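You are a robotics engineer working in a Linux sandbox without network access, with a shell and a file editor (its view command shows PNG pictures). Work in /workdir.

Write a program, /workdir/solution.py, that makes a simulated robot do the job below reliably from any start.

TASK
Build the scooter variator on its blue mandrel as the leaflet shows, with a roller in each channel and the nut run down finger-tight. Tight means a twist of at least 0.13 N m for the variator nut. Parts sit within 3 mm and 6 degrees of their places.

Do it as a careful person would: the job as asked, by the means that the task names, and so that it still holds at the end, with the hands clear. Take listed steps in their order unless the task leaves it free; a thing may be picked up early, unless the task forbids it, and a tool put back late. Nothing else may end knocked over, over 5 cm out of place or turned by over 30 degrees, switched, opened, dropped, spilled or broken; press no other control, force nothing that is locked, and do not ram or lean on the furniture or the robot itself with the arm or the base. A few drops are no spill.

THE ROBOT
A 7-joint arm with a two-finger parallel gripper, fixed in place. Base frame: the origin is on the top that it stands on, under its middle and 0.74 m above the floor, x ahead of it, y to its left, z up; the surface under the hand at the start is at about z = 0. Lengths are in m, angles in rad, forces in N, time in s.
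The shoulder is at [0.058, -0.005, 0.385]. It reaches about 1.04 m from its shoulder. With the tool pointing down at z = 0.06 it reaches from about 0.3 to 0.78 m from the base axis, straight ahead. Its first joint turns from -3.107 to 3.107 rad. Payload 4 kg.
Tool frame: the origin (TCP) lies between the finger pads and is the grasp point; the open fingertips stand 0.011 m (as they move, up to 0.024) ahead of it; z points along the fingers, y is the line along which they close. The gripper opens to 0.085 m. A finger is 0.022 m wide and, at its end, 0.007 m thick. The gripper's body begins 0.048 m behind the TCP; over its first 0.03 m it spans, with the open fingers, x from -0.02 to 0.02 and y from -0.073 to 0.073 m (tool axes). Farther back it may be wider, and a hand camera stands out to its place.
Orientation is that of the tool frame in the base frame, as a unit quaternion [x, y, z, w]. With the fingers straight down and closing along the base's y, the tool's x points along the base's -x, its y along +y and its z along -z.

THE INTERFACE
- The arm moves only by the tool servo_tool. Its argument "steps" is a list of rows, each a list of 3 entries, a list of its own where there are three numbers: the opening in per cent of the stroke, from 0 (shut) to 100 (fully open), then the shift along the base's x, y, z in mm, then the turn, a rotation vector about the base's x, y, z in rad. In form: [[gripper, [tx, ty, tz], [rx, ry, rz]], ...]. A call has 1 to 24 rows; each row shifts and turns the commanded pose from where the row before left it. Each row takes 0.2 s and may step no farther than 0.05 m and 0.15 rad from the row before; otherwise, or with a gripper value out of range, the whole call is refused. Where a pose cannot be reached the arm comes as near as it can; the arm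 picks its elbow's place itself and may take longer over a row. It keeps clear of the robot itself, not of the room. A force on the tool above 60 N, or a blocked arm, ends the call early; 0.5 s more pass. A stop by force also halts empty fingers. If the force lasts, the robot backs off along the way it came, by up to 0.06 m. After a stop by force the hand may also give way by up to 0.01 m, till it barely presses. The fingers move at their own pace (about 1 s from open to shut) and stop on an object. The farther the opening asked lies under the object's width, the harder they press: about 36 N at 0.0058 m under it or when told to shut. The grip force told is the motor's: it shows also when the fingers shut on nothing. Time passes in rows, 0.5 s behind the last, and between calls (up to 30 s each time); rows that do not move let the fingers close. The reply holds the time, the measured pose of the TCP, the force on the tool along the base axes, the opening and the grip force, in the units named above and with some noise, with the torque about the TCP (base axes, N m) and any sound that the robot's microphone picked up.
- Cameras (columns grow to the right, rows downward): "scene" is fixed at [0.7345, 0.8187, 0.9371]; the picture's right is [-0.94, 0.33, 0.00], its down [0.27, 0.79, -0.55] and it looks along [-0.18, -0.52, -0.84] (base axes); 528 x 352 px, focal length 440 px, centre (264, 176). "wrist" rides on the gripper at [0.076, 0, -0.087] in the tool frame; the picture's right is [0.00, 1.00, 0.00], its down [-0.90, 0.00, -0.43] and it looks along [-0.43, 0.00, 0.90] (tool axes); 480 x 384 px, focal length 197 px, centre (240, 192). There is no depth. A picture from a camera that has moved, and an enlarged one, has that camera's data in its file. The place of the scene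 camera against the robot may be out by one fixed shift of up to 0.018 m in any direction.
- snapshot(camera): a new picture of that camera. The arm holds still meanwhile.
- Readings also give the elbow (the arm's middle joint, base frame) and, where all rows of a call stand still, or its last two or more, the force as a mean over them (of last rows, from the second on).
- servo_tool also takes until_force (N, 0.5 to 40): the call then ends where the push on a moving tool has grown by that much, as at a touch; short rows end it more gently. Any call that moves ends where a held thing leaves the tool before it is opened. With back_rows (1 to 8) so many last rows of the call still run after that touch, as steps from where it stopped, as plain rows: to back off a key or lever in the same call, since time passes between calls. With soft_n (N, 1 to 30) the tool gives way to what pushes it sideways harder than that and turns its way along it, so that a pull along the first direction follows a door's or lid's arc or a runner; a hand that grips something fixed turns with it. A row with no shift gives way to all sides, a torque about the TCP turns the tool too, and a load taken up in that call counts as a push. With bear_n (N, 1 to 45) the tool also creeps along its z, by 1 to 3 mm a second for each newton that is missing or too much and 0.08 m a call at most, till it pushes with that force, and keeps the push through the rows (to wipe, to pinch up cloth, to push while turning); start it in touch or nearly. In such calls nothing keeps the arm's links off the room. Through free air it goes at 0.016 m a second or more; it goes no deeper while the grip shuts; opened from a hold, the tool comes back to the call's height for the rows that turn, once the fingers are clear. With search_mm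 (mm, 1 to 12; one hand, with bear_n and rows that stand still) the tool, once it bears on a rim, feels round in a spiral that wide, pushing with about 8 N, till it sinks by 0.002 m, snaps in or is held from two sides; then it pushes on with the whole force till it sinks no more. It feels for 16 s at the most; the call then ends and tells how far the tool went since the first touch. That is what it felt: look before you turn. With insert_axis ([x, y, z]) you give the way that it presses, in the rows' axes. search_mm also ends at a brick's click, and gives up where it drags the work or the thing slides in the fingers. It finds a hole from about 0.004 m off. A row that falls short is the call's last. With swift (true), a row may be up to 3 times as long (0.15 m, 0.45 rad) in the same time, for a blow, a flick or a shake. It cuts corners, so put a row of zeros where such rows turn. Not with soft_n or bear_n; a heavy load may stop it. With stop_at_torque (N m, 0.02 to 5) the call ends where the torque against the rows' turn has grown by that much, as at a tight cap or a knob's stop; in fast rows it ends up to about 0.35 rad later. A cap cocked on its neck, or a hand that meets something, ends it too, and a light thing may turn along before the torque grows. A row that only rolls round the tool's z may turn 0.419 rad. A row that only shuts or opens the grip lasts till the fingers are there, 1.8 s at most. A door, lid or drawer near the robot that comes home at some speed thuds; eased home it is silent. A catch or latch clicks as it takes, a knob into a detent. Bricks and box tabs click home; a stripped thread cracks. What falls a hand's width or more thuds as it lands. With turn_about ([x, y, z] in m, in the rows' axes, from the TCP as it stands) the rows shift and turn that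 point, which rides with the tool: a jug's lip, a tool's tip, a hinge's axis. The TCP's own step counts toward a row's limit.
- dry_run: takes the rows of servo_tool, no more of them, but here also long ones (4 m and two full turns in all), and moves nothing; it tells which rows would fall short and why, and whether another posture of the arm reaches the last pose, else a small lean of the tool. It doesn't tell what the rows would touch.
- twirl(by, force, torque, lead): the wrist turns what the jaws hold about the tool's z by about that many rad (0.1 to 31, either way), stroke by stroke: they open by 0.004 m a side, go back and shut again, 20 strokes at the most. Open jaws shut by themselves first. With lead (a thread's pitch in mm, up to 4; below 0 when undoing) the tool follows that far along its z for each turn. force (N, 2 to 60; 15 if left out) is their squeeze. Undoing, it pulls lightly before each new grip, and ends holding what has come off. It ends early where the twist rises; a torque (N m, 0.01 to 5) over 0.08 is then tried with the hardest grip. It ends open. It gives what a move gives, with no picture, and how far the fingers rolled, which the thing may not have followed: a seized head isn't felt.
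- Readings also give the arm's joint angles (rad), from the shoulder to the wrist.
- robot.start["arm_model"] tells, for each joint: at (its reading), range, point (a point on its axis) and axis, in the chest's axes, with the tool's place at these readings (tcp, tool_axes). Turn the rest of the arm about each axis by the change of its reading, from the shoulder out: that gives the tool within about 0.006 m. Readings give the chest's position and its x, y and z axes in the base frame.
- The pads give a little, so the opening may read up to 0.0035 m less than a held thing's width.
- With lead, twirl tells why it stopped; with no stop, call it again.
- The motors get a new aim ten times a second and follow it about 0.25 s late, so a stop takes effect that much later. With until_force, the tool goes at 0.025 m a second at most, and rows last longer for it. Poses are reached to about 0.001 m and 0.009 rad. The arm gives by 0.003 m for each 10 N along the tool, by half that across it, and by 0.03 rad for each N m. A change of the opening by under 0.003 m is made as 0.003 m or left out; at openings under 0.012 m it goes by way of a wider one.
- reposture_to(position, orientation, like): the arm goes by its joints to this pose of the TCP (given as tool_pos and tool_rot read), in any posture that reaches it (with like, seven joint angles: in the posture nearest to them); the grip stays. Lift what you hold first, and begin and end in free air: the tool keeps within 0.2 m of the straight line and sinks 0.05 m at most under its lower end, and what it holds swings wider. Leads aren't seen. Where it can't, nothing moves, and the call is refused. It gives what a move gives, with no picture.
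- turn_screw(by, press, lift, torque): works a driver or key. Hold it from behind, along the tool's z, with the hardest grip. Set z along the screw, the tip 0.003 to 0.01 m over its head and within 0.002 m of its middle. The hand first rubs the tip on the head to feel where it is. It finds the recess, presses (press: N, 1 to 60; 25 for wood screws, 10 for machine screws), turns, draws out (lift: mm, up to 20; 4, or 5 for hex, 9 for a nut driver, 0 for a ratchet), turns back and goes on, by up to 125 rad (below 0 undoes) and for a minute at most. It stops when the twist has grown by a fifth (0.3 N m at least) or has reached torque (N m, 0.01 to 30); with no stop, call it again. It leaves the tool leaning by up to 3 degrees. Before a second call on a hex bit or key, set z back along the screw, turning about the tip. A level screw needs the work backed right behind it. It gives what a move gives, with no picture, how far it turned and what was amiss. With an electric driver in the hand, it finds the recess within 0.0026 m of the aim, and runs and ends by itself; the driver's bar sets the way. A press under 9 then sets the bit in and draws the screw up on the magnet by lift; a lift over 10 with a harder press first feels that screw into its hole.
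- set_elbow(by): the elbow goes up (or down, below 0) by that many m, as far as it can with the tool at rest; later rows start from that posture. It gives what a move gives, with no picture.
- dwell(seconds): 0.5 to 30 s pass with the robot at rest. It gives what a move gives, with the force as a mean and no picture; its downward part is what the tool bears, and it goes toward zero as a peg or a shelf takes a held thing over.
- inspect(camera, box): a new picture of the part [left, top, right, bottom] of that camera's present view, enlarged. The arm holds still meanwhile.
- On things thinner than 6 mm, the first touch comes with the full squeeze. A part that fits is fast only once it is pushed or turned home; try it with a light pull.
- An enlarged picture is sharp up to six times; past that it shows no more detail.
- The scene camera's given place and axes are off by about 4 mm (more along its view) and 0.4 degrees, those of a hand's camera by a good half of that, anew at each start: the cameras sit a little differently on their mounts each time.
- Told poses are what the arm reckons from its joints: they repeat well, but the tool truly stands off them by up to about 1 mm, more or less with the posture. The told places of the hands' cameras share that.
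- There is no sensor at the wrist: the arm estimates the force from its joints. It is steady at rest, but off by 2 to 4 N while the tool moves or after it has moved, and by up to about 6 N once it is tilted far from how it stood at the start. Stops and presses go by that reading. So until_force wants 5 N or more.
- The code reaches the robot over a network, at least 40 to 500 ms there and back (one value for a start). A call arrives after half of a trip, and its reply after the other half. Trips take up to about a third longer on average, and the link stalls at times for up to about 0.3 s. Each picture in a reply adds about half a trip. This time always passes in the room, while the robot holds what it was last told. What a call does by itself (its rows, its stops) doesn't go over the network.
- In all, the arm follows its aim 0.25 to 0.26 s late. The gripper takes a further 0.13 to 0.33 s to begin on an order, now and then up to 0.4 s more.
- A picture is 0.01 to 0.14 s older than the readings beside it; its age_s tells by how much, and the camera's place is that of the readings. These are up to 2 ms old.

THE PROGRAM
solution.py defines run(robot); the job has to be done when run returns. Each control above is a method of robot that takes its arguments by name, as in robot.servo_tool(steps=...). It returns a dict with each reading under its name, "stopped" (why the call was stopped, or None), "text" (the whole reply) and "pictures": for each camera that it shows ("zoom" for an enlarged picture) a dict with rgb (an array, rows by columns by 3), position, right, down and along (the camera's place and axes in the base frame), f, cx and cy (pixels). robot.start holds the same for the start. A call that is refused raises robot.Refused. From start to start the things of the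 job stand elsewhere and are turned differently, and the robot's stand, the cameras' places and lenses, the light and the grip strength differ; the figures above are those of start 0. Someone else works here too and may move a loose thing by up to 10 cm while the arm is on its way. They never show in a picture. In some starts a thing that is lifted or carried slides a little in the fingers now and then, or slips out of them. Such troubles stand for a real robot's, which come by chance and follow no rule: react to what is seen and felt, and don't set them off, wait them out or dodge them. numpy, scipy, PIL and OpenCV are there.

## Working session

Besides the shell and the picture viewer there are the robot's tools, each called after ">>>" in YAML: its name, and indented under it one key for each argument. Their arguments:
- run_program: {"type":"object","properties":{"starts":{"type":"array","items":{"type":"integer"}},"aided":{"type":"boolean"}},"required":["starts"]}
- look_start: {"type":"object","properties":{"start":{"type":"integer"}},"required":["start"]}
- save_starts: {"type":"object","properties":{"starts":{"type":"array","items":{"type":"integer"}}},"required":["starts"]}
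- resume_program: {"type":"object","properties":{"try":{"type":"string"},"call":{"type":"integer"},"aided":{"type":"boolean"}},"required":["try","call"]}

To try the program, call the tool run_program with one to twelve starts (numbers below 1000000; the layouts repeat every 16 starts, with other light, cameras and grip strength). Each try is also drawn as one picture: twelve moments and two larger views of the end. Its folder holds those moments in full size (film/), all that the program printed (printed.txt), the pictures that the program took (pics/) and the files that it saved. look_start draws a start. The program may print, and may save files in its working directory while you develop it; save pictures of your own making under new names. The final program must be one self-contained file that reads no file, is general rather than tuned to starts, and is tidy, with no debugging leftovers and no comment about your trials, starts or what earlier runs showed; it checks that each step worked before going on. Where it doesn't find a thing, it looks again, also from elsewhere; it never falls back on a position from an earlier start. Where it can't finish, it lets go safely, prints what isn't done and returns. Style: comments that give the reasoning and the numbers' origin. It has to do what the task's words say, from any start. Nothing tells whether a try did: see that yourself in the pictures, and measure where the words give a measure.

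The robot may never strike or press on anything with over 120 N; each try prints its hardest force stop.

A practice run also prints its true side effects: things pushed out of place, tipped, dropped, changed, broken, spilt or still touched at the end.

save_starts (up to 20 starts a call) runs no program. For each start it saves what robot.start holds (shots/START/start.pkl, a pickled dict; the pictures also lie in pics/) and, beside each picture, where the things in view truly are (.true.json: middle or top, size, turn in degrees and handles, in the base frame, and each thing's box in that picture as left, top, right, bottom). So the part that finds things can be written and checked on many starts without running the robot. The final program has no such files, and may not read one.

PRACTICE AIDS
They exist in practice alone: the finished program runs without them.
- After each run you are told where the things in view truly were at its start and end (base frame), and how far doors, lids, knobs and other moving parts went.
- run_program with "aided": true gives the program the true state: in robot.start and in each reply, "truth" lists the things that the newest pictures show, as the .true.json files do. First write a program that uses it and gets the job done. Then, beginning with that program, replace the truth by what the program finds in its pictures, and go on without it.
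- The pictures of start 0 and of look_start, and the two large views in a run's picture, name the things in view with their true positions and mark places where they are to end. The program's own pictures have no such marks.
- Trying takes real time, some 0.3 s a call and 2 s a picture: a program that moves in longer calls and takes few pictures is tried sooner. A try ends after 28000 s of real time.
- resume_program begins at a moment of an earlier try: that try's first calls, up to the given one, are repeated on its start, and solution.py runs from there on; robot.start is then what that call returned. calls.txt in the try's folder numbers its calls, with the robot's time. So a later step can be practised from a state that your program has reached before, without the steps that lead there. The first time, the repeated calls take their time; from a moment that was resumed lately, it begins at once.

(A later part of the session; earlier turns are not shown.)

```bash
cd /workdir && cat src/10_head.py src/20_arm.py src/30_parts.py
```

```text
"""Builds the scooter variator on its mandrel, in the order of the leaflet.

The hand camera maps the bench and is calibrated on the mandrel. Each part is then found by
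fitting its edges in close-ups, gripped, measured again in the fingers, lowered under a force
guard and checked in its place. A part that was moved, slid or fell is looked for and taken again.

Lengths are in m and angles in rad; part drawings are in mm. A part's frame has its origin in
the middle of its underside. The sizes were measured in enlarged pictures from several sides.
"""
import itertools
from contextlib import suppress
from functools import cache, cached_property, partial

import cv2
import numpy as np
from scipy import ndimage
from scipy.optimize import least_squares
from scipy.spatial.transform import Rotation

MM = 1e-3
DEG = np.pi / 180
UP = np.array([0.0, 0.0, 1.0])


class Setback(Exception):
    """A step did not work out; the part is looked for and the step is tried again."""


class GiveUp(Exception):
    """The job can't be finished."""


# ---------------------------------------------------------------------------------------------
# Geometry
# ---------------------------------------------------------------------------------------------

def wrap(angle, period=2 * np.pi):
    return (angle + period / 2) % period - period / 2


def heading(angle):
    return np.array([np.cos(angle), np.sin(angle), 0.0])


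def bearing(vector):
    return float(np.arctan2(vector[1], vector[0]))


def unit(vectors):
    return vectors / np.maximum(np.linalg.norm(vectors, axis=-1, keepdims=True), 1e-12)


def turn(rotvec):
    return Rotation.from_rotvec(rotvec).as_matrix()


def flat_distance(a, b):
    return float(np.hypot(a[0] - b[0], a[1] - b[1]))


class Pose:
    """A rigid placement: position p and rotation R."""

    def __init__(self, p, R=np.eye(3)):
        self.p, self.R = np.array(p, float), np.array(R, float)

    def __matmul__(self, other):
        return Pose(self.p + self.R @ other.p, self.R @ other.R)

    def inverse(self):
        return Pose(-self.R.T @ self.p, self.R.T)

    def apply(self, points):
        return np.asarray(points) @ self.R.T + self.p

    def local(self, points):
        return (np.asarray(points) - self.p) @ self.R

    def shifted(self, shift):
        return Pose(self.p + shift, self.R)

    def turned(self, rotvec, about):
        R = turn(rotvec)
        return Pose(about + R @ (self.p - about), R @ self.R)

    @property
    def yaw(self):
        return bearing(self.R[:, 0])

    @property
    def lean(self):
        """The angle between the frame's z and the vertical."""
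        return float(np.arccos(np.clip(self.R[2, 2], -1, 1)))


def upright(p, yaw=0.0):
    return Pose(p, turn(yaw * UP))


def tool_axes(yaw, tilt=0.0):
    """Fingers down and closing level, the camera's side toward yaw. Tilt swings the fingertips
    toward that side, which brings the camera over them."""
    side = heading(yaw)
    return np.column_stack([side * np.cos(tilt) + UP * np.sin(tilt), np.cross(side, UP),
                            side * np.sin(tilt) - UP * np.cos(tilt)])


def tool_angles(R):
    """The yaw and tilt that tool_axes takes."""
    side = np.cross(UP, R[:, 1])
    return bearing(side), float(np.arctan2(R[:, 2] @ side, -R[2, 2]))


# ---------------------------------------------------------------------------------------------
# The hand and the arm
# ---------------------------------------------------------------------------------------------

STROKE = 0.085
CAMERA_AT = np.array([0.076, 0.0, -0.087])   # tool frame, from the data sheet
CAMERA_DIP = np.arctan2(0.43, 0.90)          # at this tilt the camera looks straight down
PAD_HALF_WIDTH = 0.011
PALM_Z = -0.048


def tip_z(width):
    """How far the fingertips stand ahead of the TCP; felt by touching the bench."""
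    return float(np.interp(width, [0, 0.025, 0.04, 0.051, 0.07, STROKE],
                           [0.0243, 0.0243, 0.0229, 0.021, 0.0165, 0.0112]))


def hand_boxes(width):
    """The hand as boxes (low corner, high corner) in the tool frame, from side views of it."""
    w, t = width / 2 / MM, tip_z(width) / MM
    elbow = np.interp(width, [0, STROKE], [60, 74])
    finger = [((-11, w, t - 38), (11, w + 7, t)),                  # pad
              ((-11, w + 5, t - 42), (11, w + 14, t - 9)),         # its holder
              ((-19.5, max(w - 3, 5), t - 58), (19.5, w + 24, t - 42)),
              ((-19.5, 9, -50), (19.5, (w + 24 + elbow) / 2, t - 58))]
    boxes = finger + [((lo[0], -hi[1], lo[2]), (hi[0], -lo[1], hi[2])) for lo, hi in finger]
    boxes += [((-20, -elbow, -100), (20, elbow, PALM_Z / MM)),     # palm and linkage
              ((-39, -42, -145), (39, 42, -78)),                   # motor housing
              ((-54, -20, -129), (-30, 20, -88)),                  # box opposite the camera
              ((38, -20, -126), (104, 20, -90)),                   # camera and bracket
              ((0, -48, -182), (89, 48, -148)),                    # the wrist's own sensor head
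              ((-46, -46, -330), (46, 46, -140))]                  # wrist
    return np.array(boxes, float) * MM


def hand_points(width):
    """Points on the hand's skin for clearance checks, closest together on the fingers."""
    return skin(round(width, 3))


@cache
def skin(width):
    points = []
    for lo, hi in hand_boxes(width):
        spacing = 0.004 if hi[2] > -0.005 else 0.009 if hi[2] > -0.06 else 0.015
        axes = [np.linspace(a, b, int(np.ceil((b - a) / spacing)) + 1) for a, b in zip(lo, hi)]
        grid = np.stack(np.meshgrid(*axes), -1).reshape(-1, 3)
        points.append(grid[(np.isclose(grid, lo) | np.isclose(grid, hi)).any(1)])
    return np.vstack(points)


class Arm:
    """Moves the tool and keeps the newest readings."""

    def __init__(self, robot):
        self.robot, self.reading = robot, robot.start
        # Rows are steps of the commanded pose, which the measured one only trails.
        self.aim, self.opening = self.tool, 100.0
        self.model, chest = robot.start["arm_model"], robot.start["chest position"]
        self.pivots, self.limits = np.add(self.model["point"], chest), np.array(self.model["range"])
        self.first_tool = Pose(np.add(self.model["tcp"], chest),
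                               np.transpose(self.model["tool_axes"]))
        self.shoulder = np.array([*self.pivots[0, :2], self.pivots[1, 2]])
        self.upper_arm, self.forearm, self.hand_length = np.linalg.norm(
            np.diff([*self.pivots[1::2], self.first_tool.p], axis=0), axis=1)

    def call(self, control, **arguments):
        reply = getattr(self.robot, control)(**arguments)
        if "tool_pos" in reply:
            self.reading = reply
        if reply.get("stopped") or control == "twirl":
            self.aim = self.tool
        return reply

    @property
    def tool(self):
        return Pose(self.reading["tool_pos"],
                    Rotation.from_quat(self.reading["tool_rot"]).as_matrix())

    @property
    def joints(self):
        return np.array(self.reading["joint angles"])

    @property
    def width(self):
        return self.reading["width"]

    def polar(self, point):
        """Distance and bearing from the first joint's axis."""
        return flat_distance(point, self.shoulder), bearing(np.asarray(point) - self.shoulder)

    def at_polar(self, radius, azimuth, z):
        return np.array([*(self.shoulder + radius * heading(azimuth))[:2], z])

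    def posture(self, tool):
        """Joint angles with the elbow up, or None where the pose is too near a joint's end."""
        wrist = tool.p - self.hand_length * tool.R[:, 2]
        radius, azimuth = self.polar(wrist)
        height, a, b = wrist[2] - self.shoulder[2], self.upper_arm, self.forearm
        cosine = (radius ** 2 + height ** 2 - a * a - b * b) / (2 * a * b)
        # The elbow keeps 0.3 rad from straight and 0.1 rad from its stop.
        if not np.cos(self.limits[3, 1] - 0.1) < cosine < np.cos(0.3):
            return None
        elbow = np.arccos(cosine)
        lift = np.arctan2(radius, height) - np.arctan2(b * np.sin(elbow), a + b * cosine)
        forearm = turn(azimuth * UP) @ turn([0, lift + elbow, 0])
        R = forearm.T @ tool.R
        roll = wrap(np.arctan2(R[1, 2], R[0, 2]), np.pi)
        R = turn(-roll * UP) @ R
        bend = np.arctan2(R[0, 2], R[2, 2])
        R = turn([0, -bend, 0]) @ R
        spin = wrap(np.pi - bearing(R[:, 0]))
        joints = np.array([azimuth, lift, 0.0, elbow, -roll, bend, spin])
        return joints if (np.abs(joints) < self.limits[:, 1] - 0.1).all() else None

    def overhead(self, pose, height):
        """The pose raised to that height and drawn in as far as the reach demands, or None."""
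        inward = -heading(self.polar(pose.p)[1])
        raised = (pose.shifted(UP * max(height - pose.p[2], 0) + inward * 0.01 * k) for k in range(9))
        return next((pose for pose in raised if self.posture(pose) is not None), None)

    def way_to(self, joints):
        """The poses that the tool passes while the joints turn evenly to these angles."""
        change = joints - self.joints
        count = int(np.abs(change / [0.05, 0.05, 0.05, 0.05, 0.12, 0.12, 0.12]).max()) + 1
        way = []
        for turns in self.joints - self.model["at"] + np.outer(np.arange(1, count + 1), change / count):
            way.append(self.first_tool)
            for angle, axis, pivot in list(zip(turns, self.model["axis"], self.pivots))[::-1]:
                way[-1] = way[-1].turned(np.multiply(axis, angle), pivot)
        return way

    def rows(self, poses):
        return [[self.opening, ((pose.p - last.p) / MM).tolist(),
                 Rotation.from_matrix(pose.R @ last.R.T).as_rotvec().tolist()]
                for last, pose in zip([self.aim, *poses], poses)]

    def reaches(self, tool):
        """Asks the robot, which also knows its own stand."""
        verdict = self.call("dry_run", steps=self.rows([tool])).get("would fall short")
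        return not verdict or "another posture" in verdict

    def move(self, *goals, step=0.03, **options):
        """Goes straight from goal to goal. Returns why it stopped early, or None."""
        poses = []
        for start, goal in zip([self.aim, *goals], goals):
            shift, rotvec = goal.p - start.p, Rotation.from_matrix(goal.R @ start.R.T).as_rotvec()
            count = int(max(np.linalg.norm(shift) / step, np.linalg.norm(rotvec) / 0.14)) + 1
            poses += [Pose(start.p + shift * k / count, turn(rotvec * k / count) @ start.R)
                      for k in range(1, count + 1)]
        rows = self.rows(poses)
        for first in range(0, len(rows), 24):
            stopped = self.call("servo_tool", steps=rows[first:first + 24], **options)["stopped"]
            if stopped:
                return stopped
        self.aim = goals[-1]
        return None if "until_force" in options else self.settle(goals[-1])

    def settle(self, goal):
        """At full stretch the arm may still trail by 7 mm when it replies."""
        miss = self.tool.inverse() @ goal
        near = np.linalg.norm(miss.p) < 0.01 and Rotation.from_matrix(miss.R).magnitude() < 3 * DEG
        self.aim = goal if near else self.tool
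        return None if near else "the arm fell short of its aim"

    def swing(self, tool):
        """Goes to the pose by the joints, which also puts the elbow back on top: rows let it
        stray. Returns why it stopped early, or None."""
        joints = self.posture(tool)
        try:
            reply = self.call("reposture_to", position=tool.p.tolist(), like=joints.tolist(),
                              orientation=Rotation.from_matrix(tool.R).as_quat().tolist())
            return reply["stopped"] or self.settle(tool)
        except self.robot.Refused:
            log('  REFUSED', self.joints, joints)  # dbg
            if abs(self.joints[4]) > np.pi / 2:
                self.unwind()
            return self.move(*self.way_to(joints)[:-1], tool, step=0.045)

    def unwind(self):
        """Rows that pass near the wrist's singular pose can leave the wrist turned over. High
        over the bench, the forearm's roll is taken out with the wrist half bent."""
        azimuth = self.polar(self.tool.p)[1]
        home = Pose(self.at_polar(0.42, azimuth, 0.4), tool_axes(azimuth))
        self.move(Pose(home.p, self.tool.R @ turn(UP * self.joints[6] / 2)))
        self.call("set_elbow", by=0.4)
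        joints = self.posture(home)
        self.move(*self.way_to(np.r_[joints[:5], 0.6 * np.sign(self.joints[5]), 0]), step=0.045)
        self.move(*self.way_to(joints), step=0.045)

    def set_width(self, width):
        self.opening = float(np.clip(100 * width / STROKE, 0, 100))
        self.call("servo_tool", steps=[[self.opening, [0, 0, 0], [0, 0, 0]]])

# ---------------------------------------------------------------------------------------------
# Drawings of the parts (mm)
# ---------------------------------------------------------------------------------------------

def circle(radius, z, centre=(0, 0)):
    angles = np.linspace(0, 2 * np.pi, 97)
    return np.column_stack([centre[0] + radius * np.cos(angles),
                            centre[1] + radius * np.sin(angles), np.full(97, z)])


def loop(corners, z):
    return np.array([(x, y, z) for x, y in [*corners, corners[0]]], float)


def around(lines, count):
    """The lines, repeated so many times round the z axis."""
    return [np.asarray(line, float) @ turn(UP * 2 * np.pi * k / count).T
            for k in range(count) for line in lines]


def box_corners(low, high):
    return np.array(list(itertools.product(*zip(low, high))))


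def uprights(corners, low, high):
    return [[(x, y, low), (x, y, high)] for x, y in corners]


class Part:
    """A part's edges, to fit to pictures, and its solids, to tell what hides them.

    rings: (inner radius, outer radius below, outer radius above, z below, z above)
    boxes: (low corner, high corner, yaw)
    walls: (radius, z below, z above) of cylinders, whose outline depends on the view
    period: the turn after which the part looks the same; 0 if it is round
    """

    def __init__(self, name, radius, height, edges, rings=(), boxes=(), walls=(), period=0.0):
        self.name, self.period = name, period
        self.radius, self.height = radius * MM, height * MM
        self.middle = UP * self.height / 2
        self.rings, self.walls = np.array(rings, float) * MM, np.array(walls, float) * MM
        self.boxes = [(np.array(lo) * MM, np.array(hi) * MM, turn(UP * yaw))
                      for lo, hi, yaw in boxes]
        self.spacing = 0.5 + radius / 40
        samples = [self.sample(np.asarray(line, float)) for line in edges]
        self.points, self.tangents = (np.vstack(column) for column in zip(*samples))
        self.corners = np.vstack(
            [circle(r, z) for _, below, above, low, high in self.rings
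             for r, z in ((below, low), (above, high))]
            + [box_corners(low, high) @ R.T for low, high, R in self.boxes])

    def sample(self, line):
        steps = np.diff(line, axis=0)
        along = np.r_[0, np.cumsum(np.linalg.norm(steps, axis=1))]
        count = max(int(along[-1] / self.spacing), 1)
        at = (np.arange(count) + 0.5) * along[-1] / count
        points = np.column_stack([np.interp(at, along, line[:, k]) for k in range(3)])
        return points * MM, unit(steps[np.searchsorted(along, at) - 1])

    def outline(self, eye):
        """All edge points and tangents, with the walls' outlines as seen from eye."""
        pieces = [(self.points, self.tangents)]
        for radius, low, high in self.walls:
            distance = np.hypot(eye[0], eye[1])
            if distance > 1.5 * radius:
                for side in (-1, 1):
                    foot = radius * heading(bearing(eye) + side * np.arccos(radius / distance))
                    pieces.append(self.sample(np.array([foot + low * UP, foot + high * UP]) / MM))
        return (np.vstack(column) for column in zip(*pieces))

    def distance(self, points):
        """About how far the points lie outside the part; below 0 inside it."""
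        nearest = np.full(points.shape[:-1], np.inf)
        radius, z = np.hypot(points[..., 0], points[..., 1]), points[..., 2]
        for inner, below, above, low, high in self.rings:
            gap = np.maximum(radius - np.interp(z, [low, high], [below, above]),
                             np.maximum(low - z, z - high))
            nearest = np.minimum(nearest, np.maximum(gap, inner - radius) if inner else gap)
        for low, high, R in self.boxes:
            local = points @ R
            nearest = np.minimum(nearest, np.maximum(low - local, local - high).max(-1))
        return nearest

    def stance(self, R):
        """The part lying on the bench in that attitude, its middle over the origin."""
        middle = R @ self.middle
        return Pose([-middle[0], -middle[1], -(self.corners @ R[2]).min()], R)


def cylinder(radius, top, bottom=-0.1):
    """A plain stand-in for something that the hand has to keep clear of (sizes in m)."""
    r, h = radius / MM, top / MM
    return Part("obstacle", r, h, [[(0, 0, 0), (0, 0, h)]], [(0, r, r, bottom / MM, h)])


def ring_part(name, bore, radius, height, chamfer=0.0):
    edges = [circle(r, z) for r in (bore, radius - chamfer) for z in (0, height)]
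    if chamfer:
        edges += [circle(radius, chamfer), circle(radius, height - chamfer)]
    rings = [(bore, radius, radius, chamfer, height - chamfer),
             (bore, radius - chamfer, radius - chamfer, 0, height)]
    return Part(name, radius, height, edges, rings, walls=[(radius, chamfer, height - chamfer)])


def make_mandrel():
    plate = [(-61.3, -44.3), (61.3, -44.3), (61.3, 44.3), (-61.3, 44.3)]
    screws = [circle(4.3, 11.3, (x, y)) for x in (-52.3, 52.3) for y in (-35.1, 35.1)]
    edges = [loop(plate, 9), circle(18.1, 24), circle(17.8, 8.8), circle(5.2, 147), *screws]
    rings = [(0, 17.8, 18.1, 8, 24), (0, 7.9, 7.9, 23, 122.5), (0, 7.9, 6, 122.5, 126),
             (0, 6, 6, 126, 144), (0, 5.2, 5.2, 143, 147)]
    return Part("mandrel", 30, 147, edges, rings, [((-61.3, -44.3, 0), (61.3, 44.3, 8.8), 0)],
                [(7.9, 30, 122)], np.pi)


def make_dog():
    def tooth(z):
        return [r * heading(angle * DEG) + z * UP for r, angle in
                ((20.4, -15), (20.4, -10.7), (22.7, -6.7), (22.7, 6.7), (20.4, 10.7), (20.4, 15))]

    edges = [circle(8.4, 10), circle(8.4, 0), *around([tooth(10), tooth(0)], 12)]
    teeth = [((20, -2.7, 0), (22.5, 2.7, 10), k * 30 * DEG) for k in range(12)]
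    return Part("starter dog", 22.7, 10, edges, [(8.4, 20.4, 20.4, 0, 10)], teeth, period=30 * DEG)


def make_finned_face():
    edges = [circle(58.2, 10), circle(15.1, 31), circle(8.2, 31), circle(15.1, 21)]
    rings = [(8.2, 58.2, 58.2, 0, 10), (8.2, 58.2, 15.1, 10, 21), (8.2, 15.1, 15.1, 20, 31)]
    return Part("finned drive face", 58.2, 31, edges, rings)


def make_sliding_face():
    """The three posts stand at yaw 0, 120 and 240 degrees, the six channels at 30, 90 and on."""
    post = [(47.1, -2.55), (57.7, -2.55), (57.7, 2.55), (47.1, 2.55)]
    crown = [(48.35, -1.28), (57.7, -1.28), (57.7, 1.28), (48.35, 1.28)]
    ribs = [[(y, 19, 22), (y, 54, 22)] for y in (-10.32, -8.94, 8.94, 10.32)]
    edges = [circle(58.2, 26), circle(55.05, 26), *(circle(r, 32) for r in (12.2, 14, 18.1)),
             *around(ribs, 6), *around([*uprights(post, 26.5, 39), loop(crown, 42.1)], 3)]
    rings = [(12.2, 18.1, 18.1, 0, 32), (55.05, 58.2, 58.2, 10, 26), (12.2, 18, 58, 0, 10)]
    boxes = [((47.1, -2.55, 10), (57.7, 2.55, 40.5), k * 120 * DEG) for k in range(3)]
    boxes += [((17, y - 0.69, 10), (55, y + 0.69, 22), (30 + 60 * k) * DEG)
              for k in range(6) for y in (-9.63, 9.63)]
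    return Part("sliding face", 58.2, 42, edges, rings, boxes, period=120 * DEG)


def make_ramp_plate():
    """The three notches lie at yaw 0, 120 and 240 degrees."""
    rim = [54.2 * heading(angle * DEG) + 2.83 * UP for angle in np.linspace(6.8, 113.2, 40)]
    notch = [(x, y, 2.83) for x, y in ((53.8, -6.42), (41.8, -6.42), (41.8, 6.42), (53.8, 6.42))]
    edges = [circle(15.1, 17), circle(8.2, 17), circle(15.1, 7.1), *around([rim, notch], 3)]
    rings = [(8.2, 41.8, 41.8, 0, 2.8), (8.2, 38.15, 20, 2.8, 7), (8.2, 15.1, 15.1, 6, 17)]
    rim_solid = [((40, -14, 0), (52, 14, 2.8), (angle + k * 120) * DEG)
                 for k in range(3) for angle in (26, 48, 72, 94)]
    return Part("ramp plate", 54.2, 17, edges, rings, rim_solid, period=120 * DEG)


def make_guide():
    """The slot for the post opens toward +x. The head overhangs the foot on three sides."""
    slot = [(6.95, -2.95), (-0.45, -2.95), (-0.45, 2.95), (6.95, 2.95)]
    head = [(6.95, 9), (-7, 9), (-7, -9), (6.95, -9)]
    foot = [(6.95, 6.05), (-5, 6.05), (-5, -6.05), (6.95, -6.05)]
    sole = [(6.95, 5), (-3.9, 5), (-3.9, -5), (6.95, -5)]
    edges = [loop(head + slot, 16), loop(sole + slot, 0), loop([foot[0], *head, foot[3]], 7)[:-1],
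             *uprights(head, 7, 16), *uprights(foot, 2.7, 7), *uprights(slot, 0, 16)]
    boxes = [box for back, side, low, high in ((-7, 9, 7, 16), (-4.5, 5.6, 0, 8)) for box in (
        ((back, -side, low), (-0.45, side, high), 0), ((back, 2.95, low), (6.95, side, high), 0),
        ((back, -side, low), (6.95, -2.95, high), 0))]
    return Part("slide guide", 11.4, 16, edges, boxes=boxes, period=2 * np.pi)


def make_roller():
    edges = [circle(r, z) for r, end in ((10, 0.8), (9.2, 0), (6.5, 0)) for z in (end, 15 - end)]
    return Part("roller", 10, 15, edges, [(4, 10, 10, 0.8, 14.2), (4, 9.2, 9.2, 0, 15)],
                walls=[(10, 0.8, 14.2)])


def make_nut():
    """19 mm across its flats, which face yaw 0, 60 and on."""
    corners = [10.9 * heading((30 + 60 * k) * DEG)[:2] for k in range(6)]
    edges = [loop(corners, 13), loop(corners, 2.45), circle(6.38, 13), circle(6.38, 0),
             circle(13.05, 1.2), *uprights(corners, 3, 13)]
    rings = [(6.38, 13.05, 13.05, 0, 1.2), (6.38, 13.05, 9.4, 1.2, 2.4), (6.38, 9.4, 9.4, 0, 13)]
    flats = [((6.38, -5.45, 0), (9.44, 5.45, 13), k * 60 * DEG) for k in range(6)]
    return Part("nut", 13.1, 13, edges, rings, flats, period=60 * DEG)


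def make_rest():
    """The two rails that shim and washer lie on, for 30 mm to either side along x."""
    edges = [[(-30, y, 14), (30, y, 14)] for y in (-9.5, -6, 6, 9.5)]
    edges += [[(-30, y, 4), (30, y, 4)] for y in (-20, 20)]
    boxes = [((-80, -9.5, 0), (80, 9.5, 13.9), 0), ((-80, -20, 0), (80, 20, 3.9), 0)]
    return Part("rest", 20, 14, edges, boxes=boxes, period=np.pi)


MANDREL, REST = make_mandrel(), make_rest()
PLATE_TOP = 0.0088
DOG, FINNED, SLIDING, RAMP = make_dog(), make_finned_face(), make_sliding_face(), make_ramp_plate()
GUIDE, ROLLER, NUT = make_guide(), make_roller(), make_nut()
SHIM = ring_part("copper shim", 8.25, 15.1, 2)
BOSS = ring_part("drive boss", 8.2, 12, 35, chamfer=0.9)
COLLAR = ring_part("spacer collar", 8.25, 13, 12, chamfer=0.5)
WASHER = ring_part("washer", 6.3, 14.1, 2.5)
```

```bash
cd /workdir && cat src/40_vision.py src/50_bench.py
```

```text
# ---------------------------------------------------------------------------------------------
# Pictures, and fitting parts to them
# ---------------------------------------------------------------------------------------------

DIRECTIONS = 12     # edge directions are told apart in steps of 15 degrees


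def told_camera(raw):
    axes = np.column_stack([raw["right"], raw["down"], raw["along"]])
    return Pose(raw["position"], Rotation.from_matrix(axes).as_matrix())


class Picture:
    """A picture of the hand camera, with the hand's pose and opening at that moment."""

    def __init__(self, raw, tool, width, mount):
        self.rgb = raw["rgb"].astype(np.float32)
        self.told = told_camera(raw)
        self.camera = self.told @ mount
        self.f, self.centre = raw["f"], np.array([raw["cx"], raw["cy"]]) - 0.5
        self.size = np.array(self.rgb.shape[1::-1])
        self.tool, self.width = tool, width

    def project(self, points):
        local = self.camera.local(points)
        return self.centre + self.f * local[..., :2] / np.maximum(local[..., 2:], 1e-3)

    def ray(self, pixel):
        return unit(self.camera.R @ np.r_[(np.asarray(pixel) - self.centre) / self.f, 1.0])

    def on_plane(self, pixel, z):
        ray = self.ray(pixel)
        return self.camera.p + ray * (z - self.camera.p[2]) / min(ray[2], -0.05)

    def pixel_size(self, point):
        return self.camera.local(point)[2] / self.f

    def on_grid(self, image, origin, cell, cells, z):
        """An image of this picture's size, laid on a level grid at height z; 0 outside the view."""
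        lens = np.array([[self.f, 0, self.centre[0]], [0, self.f, self.centre[1]], [0, 0, 1]])
        corner = np.array([*origin, z]) - self.camera.p
        H = lens @ self.camera.R.T @ np.column_stack([[cell, 0, 0], [0, cell, 0], corner])
        laid = cv2.warpPerspective(image.astype(np.float32), H, (cells, cells),
                                   flags=cv2.INTER_LINEAR | cv2.WARP_INVERSE_MAP)
        index = np.arange(cells)
        laid[H[2, 0] * index + H[2, 1] * index[:, None] + H[2, 2] < 0.01] = 0    # behind the lens
        return laid

    def silhouette(self, bodies):
        """The pixels covered by these convex bodies, each given by points on it."""
        mask = np.zeros(self.rgb.shape[:2], np.uint8)
        for points in bodies:
            if self.camera.local(points)[:, 2].min() > 0.005:
                cv2.fillConvexPoly(mask, cv2.convexHull(np.round(self.project(points)).astype(np.int32)), 1)
        return mask > 0

    def shows(self, points, border=4):
        """Which points lie in the frame and not behind the hand."""
        points = np.atleast_2d(points)
        pixels = self.project(points)
        seen = ((pixels > border) & (pixels < self.size - 1 - border)).all(-1)
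        start = self.tool.local(points)
        way = self.tool.local(self.camera.p) - start
        way[np.abs(way) < 1e-9] = 1e-9
        for low, high in hand_boxes(self.width)[:9]:
            a, b = (low - 0.0008 - start) / way, (high + 0.0008 - start) / way
            enter, leave = np.minimum(a, b).max(-1), np.maximum(a, b).min(-1)
            seen &= ~((enter < leave) & (leave > 0) & (enter < 1))
        return seen

    @cached_property
    def smooth(self):
        return cv2.GaussianBlur(self.rgb, (0, 0), 1.0)

    @cached_property
    def gradient(self):
        """Per pixel and colour, the change per pixel to the right and downward."""
        return np.dstack([cv2.Sobel(self.smooth, cv2.CV_32F, 1, 0) / 8,
                          cv2.Sobel(self.smooth, cv2.CV_32F, 0, 1) / 8])

    @cached_property
    def noise(self):
        """Most of any picture is flat, so the median gradient is its grain."""
        return max(float(np.median(np.linalg.norm(self.gradient, axis=2))), 0.4)

    @cached_property
    def edge_maps(self):
        """For each direction of the normal, how surely a pixel lies on such an edge (0 to 1)."""
        right, down = self.gradient[..., :3], self.gradient[..., 3:]
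        xx, yy, xy = (right * right).sum(2), (down * down).sum(2), (right * down).sum(2)
        strength, angle = np.sqrt(xx + yy), 0.5 * np.arctan2(2 * xy, xx - yy)
        rows, columns = np.indices(strength.shape, np.float32)
        ridge = np.ones(strength.shape, bool)
        for side in (-1, 1):
            ridge &= strength >= cv2.remap(strength, columns + side * np.cos(angle),
                                           rows + side * np.sin(angle), cv2.INTER_LINEAR)
        sure = ridge * np.clip((strength / self.noise - 2) / 2.5, 0, 1)
        return [(sure * (np.abs(wrap(angle - k * np.pi / DIRECTIONS, np.pi)) < 0.3))
                .astype(np.float32) for k in range(DIRECTIONS)]

    @cached_property
    def chroma(self):
        """log(red / green) and log(blue / green), which light and shade leave alone."""
        log = np.log(cv2.GaussianBlur(self.rgb, (0, 0), 0.8) + 4)
        return log[..., [0, 2]] - log[..., [1]]


def visible_edges(picture, part, pose, others=()):
    """The part's edge points that the picture can show, and their tangents, in the part's frame.
    others are (part, pose) pairs that may stand in the way."""
    eye = pose.local(picture.camera.p)
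    points, tangents = part.outline(eye)
    keep = picture.shows(pose.apply(points))
    points, tangents = points[keep], tangents[keep]
    toward = unit(eye - points)
    keep = np.abs((toward * tangents).sum(1)) < 0.97
    sight = points[:, None] + toward[:, None] * np.geomspace(0.0006, 0.15, 28)[:, None]
    keep &= part.distance(sight).min(1) > -0.0001
    if others:
        sight = pose.apply(points[:, None] + toward[:, None] * np.arange(1, 140, 1.5)[:, None] * MM)
        for other, where in others:
            keep &= other.distance(where.local(sight)).min(1) > 0.0002
    return points[keep], tangents[keep]


def edge_normals(picture, pose, points, tangents):
    pixels = picture.project(pose.apply(points))
    along = unit(picture.project(pose.apply(points + 1e-4 * tangents)) - pixels)
    return pixels, along[:, ::-1] * [-1, 1]


def match_edges(picture, pixels, normals, reach):
    """Along each normal, the offset of the likeliest edge within reach pixels, and its weight."""
    steps = np.arange(-reach - 0.5, reach + 0.6, 0.5)
    at = (pixels[:, None] + steps[:, None] * normals[:, None]).astype(np.float32)
    right, down = (cv2.remap(np.ascontiguousarray(picture.gradient[..., k:k + 3]), at[..., 0],
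                             at[..., 1], cv2.INTER_CUBIC) for k in (0, 3))
    nx, ny = normals[:, 0, None, None], normals[:, 1, None, None]
    across = np.linalg.norm(right * nx + down * ny, axis=2)
    along = np.linalg.norm(down * nx - right * ny, axis=2)[:, 1:-1]
    before, here, after = across[:, :-2], across[:, 1:-1], across[:, 2:]
    sure = np.clip((here / picture.noise - 1.8) / 2.5, 0, 1)
    sure *= (here >= before) & (here >= after) & (along < 0.6 * here)
    best = np.argmax(sure * here ** 0.3 * np.exp(-(steps[1:-1] / reach) ** 2), axis=1)
    index = np.arange(len(best)), best
    bend = np.minimum(before[index] - 2 * here[index] + after[index], -1e-6)
    peak = np.clip(0.5 * (before[index] - after[index]) / bend, -1, 1)
    return steps[1:-1][best] + 0.5 * peak, sure[index]


class Fit:
    """A part's pose with the share of its visible edges that were found, and their worth: the
    length of the edges found less 0.6 of those missed, to weigh rival poses and parts."""

    def __init__(self, part, pose, share=0.0, worth=-np.inf):
        self.part, self.pose, self.share, self.worth = part, pose, share, worth

    @property
    def middle(self):
        return self.pose.apply(self.part.middle)


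def refine(pictures, part, pose, spread, others=(), reaches=(6, 4, 3, 2, 2), prior=None):
    """Moves the pose till the part's edges lie on the pictures'. spread says how far it may
    leave prior (the starting pose if none): along x, y, z and about them."""
    prior = pose if prior is None else prior
    stiffness = 1 / np.array(spread, float)
    edges = [visible_edges(picture, part, pose, others) for picture in pictures]
    views = [(picture, *edge) for picture, edge in zip(pictures, edges) if len(edge[0]) > 10]
    if not views:
        return Fit(part, pose)
    for reach in reaches:
        middle = pose.apply(part.middle)
        rows = [np.diag(stiffness)]
        wanted = [stiffness * np.r_[prior.apply(part.middle) - middle,
                                    Rotation.from_matrix(prior.R @ pose.R.T).as_rotvec()]]
        terms = []
        for picture, points, tangents in views:
            pixels, normals = edge_normals(picture, pose, points, tangents)
            offsets, sure = match_edges(picture, pixels, normals, reach)
            world = pose.apply(points)
            local = picture.camera.local(world)
            slope = np.column_stack([normals, -(normals * local[:, :2]).sum(1) / local[:, 2]])
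            slope = slope @ picture.camera.R.T * picture.f / local[:, 2:]
            # Neighbouring edge points err alike, so a picture counts as 60 points of 0.5 pixels.
            terms.append((np.hstack([slope, np.cross(world - middle, slope)]), offsets,
                          sure * 60 / max(len(sure), 60) / 0.5 ** 2))
        slope, offsets, weights = (np.concatenate(column) for column in zip(*terms))
        step = np.zeros(6)
        for _ in range(4):
            root = np.sqrt(weights / (1 + ((offsets - slope @ step) / (0.3 * reach)) ** 2))
            step = np.linalg.lstsq(np.vstack([*rows, slope * root[:, None]]),
                                   np.concatenate([*wanted, offsets * root]), rcond=None)[0]
        pose = pose.turned(step[3:], middle).shifted(step[:3])
    found = total = 0.0
    for picture, points, tangents in views:
        offsets, sure = match_edges(picture, *edge_normals(picture, pose, points, tangents), 3)
        found += (sure * np.exp(-(offsets / 1.8) ** 4)).sum()
        total += len(sure)
    return Fit(part, pose, found / total, (found - 0.6 * (total - found)) * part.spacing)


def search(picture, part, guesses, reach, others=(), keep=3):
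    """Slides each guessed pose over the picture by up to reach (m), level with the bench.
    Returns the few poses whose edges match best."""
    middle = guesses[0].apply(part.middle)
    size = picture.pixel_size(middle)
    shrink = max(int(round(0.0005 / size)), 1)       # cells of about half a millimetre
    span = int(reach / size / shrink) + 1
    maps = []
    for edges in picture.edge_maps:
        cells = cv2.dilate(edges, np.ones((shrink + 1,) * 2))[::shrink, ::shrink]
        maps.append(np.pad(cv2.GaussianBlur(cells, (0, 0), 0.7), span))
    windows = np.lib.stride_tricks.sliding_window_view(np.array(maps), (2 * span + 1,) * 2, (1, 2))
    results = []
    for guess in guesses:
        points, tangents = visible_edges(picture, part, guess, others)
        if len(points) < 10:
            continue
        pixels, normals = edge_normals(picture, guess, points, tangents)
        bins = np.round(np.arctan2(normals[:, 1], normals[:, 0]) / np.pi * DIRECTIONS).astype(int)
        column, row = np.minimum(np.round(pixels / shrink).astype(int),
                                 np.array(windows.shape[2:0:-1]) - 1).T
        score = windows[bins % DIRECTIONS, row, column].sum(0) - 0.25 * len(points)
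        centre = guess.apply(part.middle)
        for _ in range(2):
            v, u = np.unravel_index(np.argmax(score), score.shape)
            pixel = picture.project(centre) + (np.array([u, v]) - span) * shrink
            results.append((score[v, u], guess.shifted(picture.on_plane(pixel, centre[2]) - centre)))
            score[max(v - 3, 0):v + 4, max(u - 3, 0):u + 4] = -np.inf
    return [pose for _, pose in sorted(results, key=lambda result: -result[0])[:keep]]


def spun(part, pose, period=None):
    """The pose turned about the vertical in steps that move the part's rim by about 1.5 mm."""
    period = part.period if period is None else period
    count = max(int(period * part.radius / 0.0015), 1)
    return [pose.turned(UP * period * k / count, pose.apply(part.middle)) for k in range(count)]


def best_fit(fits):
    return max(fits, key=lambda fit: fit.worth, default=None)


def calibrate(pictures, fits):
    """Finds how the camera truly sits on the hand from views of the mandrel from all round.
    fits are the mandrel's poses in the single pictures. Returns the mount and the mandrel's pose."""
    matches = []
    for picture, fit in zip(pictures, fits):
        points, tangents = visible_edges(picture, MANDREL, fit.pose)
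        # The plate's rounded edges shift with the view; screws, shoulder and shaft don't.
        sharp = points[:, 2] > 0.0095
        pixels, normals = edge_normals(picture, fit.pose, points[sharp], tangents[sharp])
        offsets, sure = match_edges(picture, pixels, normals, 2.5)
        good = sure > 0.5
        matches.append((points[sharp][good], (pixels + offsets[:, None] * normals)[good],
                        normals[good]))

    def unpack(x):
        return Pose(x[:3] * MM, turn(x[3:6] * MM)), upright(x[6:9] * MM, x[9] * MM)

    def residuals(x):
        mount, mandrel = unpack(x)
        errors = [x[:3] / 3, x[3:6] / 4]      # the data sheet's few mm and mrad
        for picture, (points, pixels, normals) in zip(pictures, matches):
            picture.camera = picture.told @ mount
            errors.append(((picture.project(mandrel.apply(points)) - pixels) * normals).sum(1))
        return np.concatenate(errors)

    start = np.r_[np.zeros(6), fits[0].pose.p / MM, fits[0].pose.yaw / MM]
    solution = least_squares(residuals, start, loss="soft_l1").x
    residuals(solution)
    return unpack(solution)



class Eye:
    """The hand camera."""

    def __init__(self, arm):
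        self.arm, self.raw = arm, arm.reading["pictures"]["wrist"]
        self.told = arm.tool.inverse() @ told_camera(self.raw)
        self.mount = Pose(np.zeros(3))

    def take(self, box):
        raw = self.arm.call("inspect", camera="wrist", box=box)["pictures"]["zoom"]
        return Picture(raw, told_camera(raw) @ self.told.inverse(), self.arm.width, self.mount)

    def wide(self):
        """The part of the view that the open fingers leave free."""
        return self.take([105, 0, 375, 216])

    def close(self, point, radius):
        """An enlarged picture of what lies within radius of the point."""
        local = (self.arm.tool @ self.told @ self.mount).local(point)
        centre = np.array([self.raw["cx"], self.raw["cy"]])
        # Boxes keep the frame's 5 : 4; one of 80 x 64 pixels is the sharpest there is.
        half = np.clip(np.ceil(self.raw["f"] * radius / local[2] / 4), 8, 48) * np.array([5, 4])
        pixel = np.round(centre + self.raw["f"] * local[:2] / local[2])
        pixel = np.clip(pixel, half, np.array(self.raw["rgb"].shape[1::-1]) - half)
        return self.take([int(side) for side in (*(pixel - half), *(pixel + half))])


# ---------------------------------------------------------------------------------------------
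# The bench: what lies where, and where there is room for the hand
# ---------------------------------------------------------------------------------------------

# How a part looks from above: the radius of the largest circle in its patch of colour (mm), its
# chroma less the bench's, its log lightness less the bench's, and the patch's height (mm).
LOOKS = {DOG: (21.6, -0.20, 0.26, -0.21, 8), FINNED: (58.1, -0.21, 0.24, 0.40, 10),
         SHIM: (14.7, 0.12, -0.28, 0.27, 15), BOSS: (13.2, -0.19, 0.20, 0.25, 25),
         SLIDING: (60.2, -0.20, 0.24, 0.07, 23), ROLLER: (10.5, -0.05, -0.55, 0.34, 11),
         RAMP: (41.0, -0.05, -0.32, 0.31, 5), GUIDE: (7.5, 0.50, 0.16, 0.13, 11),
         COLLAR: (12.6, -0.55, 0.54, 0.08, 10), WASHER: (14.6, -0.21, 0.20, 0.55, 15),
         NUT: (11.7, -0.04, -0.31, 0.07, 8)}
HUES = {SHIM: "yellow", ROLLER: "yellow", RAMP: "yellow", NUT: "yellow", GUIDE: "red", COLLAR: "blue"}
BENCH_CHROMA = np.array([0.22, -0.21])   # the brown top in neutral light; measured anew in a run
WALL = 0.34                              # the leaflets' stands are about 0.3 m high


def misfit(part, features):
    """How unlike the part a patch is, in squared spreads."""
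    expected = np.array(LOOKS[part][:4])
    return float((((features - expected) / [1.2 + 0.05 * expected[0], 0.09, 0.1, 0.2]) ** 2).sum())


def drum(centre, radius, height):
    """Points round an upright cylinder that stands on the bench."""
    return np.array([[*(centre + radius * heading(k * np.pi / 8))[:2], z]
                     for k in range(16) for z in (0, height)])


class Sighting:
    """A patch of colour on the bench that may be a part, averaged over the pictures that show it."""

    def __init__(self, p, features, weight):
        self.p, self.features, self.weight = p, features, weight
        self.alone = 1.0        # the share of bare bench round it
        self.setbacks = 0

    @property
    def kind(self):
        return min(LOOKS, key=lambda part: misfit(part, self.features))

    @property
    def height(self):
        return self.kind.height + (0.014 if self.kind in (SHIM, WASHER) else 0.005)

    def merge(self, other):
        self.weight += other.weight
        self.alone = max(self.alone, other.alone)
        self.p = self.p + (other.p - self.p) * other.weight / self.weight
        self.features = self.features + (other.features - self.features) * other.weight / self.weight


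class Bench:
    """Sightings of loose things, and a height map of everything else."""

    ORIGIN, CELL, CELLS = np.array([-0.7, -0.8]), 0.004, 480
    LEVELS = np.r_[0, 0.008, 0.017, np.arange(0.03, 0.155, 0.015), 0.2, 0.25, 0.3, WALL]

    def __init__(self):
        self.chroma = BENCH_CHROMA
        self.sightings = []
        self.heights = self.gaps = None

    def learn_colour(self, pictures, radii):
        """Closes in on the commonest chroma near the one known so far."""
        chroma = np.vstack([picture.chroma[::4, ::4].reshape(-1, 2) for picture in pictures])
        for radius in radii:
            near = chroma[np.linalg.norm(chroma - self.chroma, axis=1) < radius]
            self.chroma = np.median(near, 0) if len(near) else self.chroma

    def bare(self, picture, coolest, also=False):
        """The pixels that show the bench, with its shadows and wooden racks. coolest bounds the
        shift toward grey: sheen and shadows reach 0.14, the wall in shade begins at 0.08."""
        red, blue = np.moveaxis(cv2.GaussianBlur(picture.chroma, (0, 0), 0.8) - self.chroma, 2, 0)
        labels = ndimage.label(((np.hypot(red, blue) < 0.17) & (blue - red < coolest * 1.41)) | also)[0]
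        # Small brown patches are drawings on the leaflets.
        return (labels > 0) & (np.bincount(labels.ravel())[labels] > 3000)

    @staticmethod
    def hues(colour):
        """Masks of the parts' colours, from the chroma less the bench's."""
        red, blue = colour[..., 0], colour[..., 1]
        cool = (blue - red) / 1.41
        return {"blue": (cool > 0.5) & (blue > 0.25), "red": (red > 0.25) & (blue > -0.1),
                "yellow": (blue < -0.19) & (red > -0.3),
                "grey": (cool > 0.13) & (cool < 0.5) & (blue > 0.45 * cool)}

    def hue_share(self, picture, fit, others):
        """How much of the fitted part's outline is filled with the part's hue."""
        edges = visible_edges(picture, fit.part, fit.pose, others)[0]
        if len(edges) < 10:
            return 0.0
        mask = self.hues(picture.chroma - self.chroma)[HUES.get(fit.part, "grey")]
        return mask[picture.silhouette([fit.pose.apply(edges)])].mean()

    def sight(self, picture, known=()):
        """Brings the sightings up to date. known are bodies that aren't loose parts."""
        cell, cells, z = 0.0015, 600, 0.012
        origin = picture.camera.p[:2] - cell * cells / 2
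        hand = [picture.tool.apply(box_corners(*box)) for box in hand_boxes(picture.width)[:8]]
        layers = np.dstack([picture.chroma - self.chroma, np.log(picture.smooth.mean(2) + 4),
                            ~picture.silhouette([*hand, *known]), picture.smooth.max(2) > 245,
                            self.bare(picture, 0.12)])
        grid = picture.on_grid(layers, origin, cell, cells, z)
        framed, shown, glare = grid[..., 2] > 1.4, grid[..., 3] > 0.99, grid[..., 4] > 0.5
        bare, hues = grid[..., 5] > 0.5, self.hues(grid)
        rows, columns = np.indices(bare.shape)

        def surroundings(centre, radius):
            u, v = np.round(centre).astype(int)
            reach = int(1.4 * radius + 12)
            window = np.s_[max(v - reach, 0):max(v + reach, 0), max(u - reach, 0):max(u + reach, 0)]
            return window, np.hypot(columns[window] - u, rows[window] - v)

        for old in self.sightings[:]:
            radius = old.features[0] * MM / cell
            at = picture.on_plane(picture.project(old.p), z)[:2]
            window, distance = surroundings((at - origin) / cell, radius)
            inside = distance < radius
            if inside.sum() > 2.5 * radius ** 2:
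                # Glare can bleach metal to the bench's hue, but leaves it the lighter.
                light = grid[window][..., 2]
                empty = (bare & shown)[window] & (light < np.median(light) + 0.25)
                if empty[inside].mean() > 0.85:
                    self.sightings.remove(old)
        taken = []
        for mask in hues.values():
            for centre, radius in inscribed_circles(mask & shown, cell):
                window, distance = surroundings(centre, radius)
                inside = (distance < radius - 0.5) & mask[window]
                # The ramp plate's rim lies 13 mm outside the circle between its notches.
                large = radius * cell > 0.03
                rim = radius + (9 if large and mask is hues["yellow"] else 1)
                ring = (np.abs(distance - rim - 5) < 2) & shown[window]
                bench, other = ring & bare[window], ring & (mask | hues["grey"])[window]
                # A part has bare bench round it, unlike a leaflet's corner or its drawings.
                if (inside.sum() < 5 or not framed[window][distance < radius + 2].all()
                        or bench.sum() < max(0.35 * ring.sum(), 20, (2 - large) * other.sum())
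                        or any(np.linalg.norm(centre - c) < r + 0.5 * radius for c, r in taken)):
                    continue
                features = np.r_[radius * cell / MM, np.median(grid[window][inside][:, :3], 0)]
                features[3] -= np.median(grid[window][bench][:, 2])
                new = Sighting(np.r_[origin + centre * cell, z], features, 0.0)
                if misfit(new.kind, features) < 16:
                    taken.append((centre, radius))
                    new.p = picture.on_plane(picture.project(new.p), LOOKS[new.kind][4] * MM)
                    way = picture.camera.p - new.p
                    # Near and steep views without glare count most.
                    new.weight = (way[2] / (way @ way)) ** 4 * (1.1 - glare[window][inside].mean())
                    new.alone = bench.sum() / ring.sum()
                    self.add(new)

    def add(self, new):
        for old in self.sightings:
            if (flat_distance(old.p, new.p) < 0.008 + 0.4 * new.features[0] * MM
                    and np.linalg.norm(old.features[1:3] - new.features[1:3]) < 0.3):
                return old.merge(new)
        self.sightings.append(new)

    def forget(self, point, radius):
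        self.sightings = [old for old in self.sightings if flat_distance(old.p, point) > radius]

    def candidates(self, part, near):
        """The sightings that may be this part, likeliest first. near is where it is expected."""
        def doubt(sighting):
            own = misfit(part, sighting.features)
            return (2 * own - misfit(sighting.kind, sighting.features) + 10 * (1 - sighting.alone)
                    + 2 * sighting.setbacks + (flat_distance(sighting.p, near) / 0.2) ** 2)

        return sorted((s for s in self.sightings if misfit(part, s.features) < 16), key=doubt)

    def chart(self, pictures, known):
        """Wherever a picture shows bare bench, the line of sight is free. So each cell is as high
        as the lowest level that such a line crosses, and a cell that none crosses is a wall."""
        grid = self.ORIGIN, self.CELL, self.CELLS
        heights = np.full((self.CELLS, self.CELLS, 2), WALL)
        votes = np.zeros((3, self.CELLS, self.CELLS))
        loose = [drum(s.p, s.kind.radius + 0.005, s.height) for s in self.sightings
                 if s.alone > 0.85]
        for picture in pictures:
            colour = cv2.GaussianBlur(picture.chroma, (0, 0), 0.8) - self.chroma
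            accounted = picture.silhouette([*known, *loose])
            free = [ndimage.binary_erosion(self.bare(picture, coolest, accounted), border_value=1)
                    for coolest in (0.07, 0.14)]
            for level in self.LEVELS[self.LEVELS < 0.16]:
                crossed = picture.on_grid(np.dstack(free), *grid, level) > 0.9
                heights[crossed] = np.minimum(heights[crossed], level)
            # Racks are nearly the bench's colour, and what lies on them can be seen past.
            wood = (colour[..., 1] < -0.07) & (colour[..., 0] < 0.06) & ~accounted
            for vote, mask, level in zip(votes, (wood | True, wood, ~free[1]), (0.01, 0.005, 0.014)):
                vote += picture.on_grid(mask, *grid, level)
        # Shadows are as cool as the wall in shade, but they only make low bumps on the map.
        strict, lenient = np.moveaxis(heights, 2, 0)
        labels = ndimage.label(strict > 0.01)[0]
        heights = np.where(np.isin(labels, labels[strict > 0.07]), strict, lenient)
        for vote, height in zip(votes[1:], self.LEVELS[1:]):
            heights = np.maximum(heights, height * (vote > 0.6 * votes[0] + 0.1))
        self.set_heights(heights)

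    def set_heights(self, heights):
        # Most walls are leaflets, which lean back by 20 degrees, or just the bench's edge.
        leaning = np.maximum(self.spacing(heights > 0.02) / np.tan(20 * DEG), 0.017)
        self.heights = heights
        self.gaps = [np.array([self.spacing(chart <= level) for level in self.LEVELS])
                     for chart in (heights, np.minimum(heights, leaning))]

    def claim(self, fit):
        """Takes a part off the map, where it stands if it was overlooked in the first sweep."""
        rows, columns = np.indices(self.heights.shape) * self.CELL
        x, y = fit.middle[:2] - self.ORIGIN
        outside = np.hypot(columns - x, rows - y) - fit.part.radius
        if fit.share > 0.8 and (self.heights[outside < 0] > 0.01).mean() > 0.5:
            self.set_heights(self.heights * (outside > 0.008))

    def spacing(self, mask):
        """For each cell, the distance to the nearest one outside the mask."""
        steps = cv2.distanceTransform(mask.astype(np.uint8), cv2.DIST_L2, 5)
        return np.clip((steps - 0.5) * self.CELL, 0, 1)

    def gap(self, points, leaning=False):
        """The least level distance from the points to anything on the map."""
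        column, row = np.clip(np.round((points[:, :2] - self.ORIGIN) / self.CELL).astype(int),
                              0, self.CELLS - 1).T
        level = np.maximum(np.searchsorted(self.LEVELS, points[:, 2]) - 1, 0)
        return float(self.gaps[leaning][level, row, column].min())


def inscribed_circles(mask, cell):
    """Centres and radii (in cells) of the locally largest circles in the mask, largest first.
    They tell touching things apart. Bores, up to 800 mm^2, are filled in first."""
    holes = ndimage.label(~mask)[0]
    filled = mask | (np.bincount(holes.ravel())[holes] * cell ** 2 < 8e-4)
    depth = cv2.distanceTransform(filled.astype(np.uint8), cv2.DIST_L2, 5)
    smooth = cv2.GaussianBlur(depth, (0, 0), 1.5)
    peaks = (smooth >= cv2.dilate(smooth, np.ones((5, 5)))) & (depth * cell > 0.005)
    peaks &= depth * cell < 0.07
    return [(np.array([u, v]), float(depth[v, u]))
            for v, u in sorted(np.argwhere(peaks), key=lambda at: -smooth[tuple(at)])]
```

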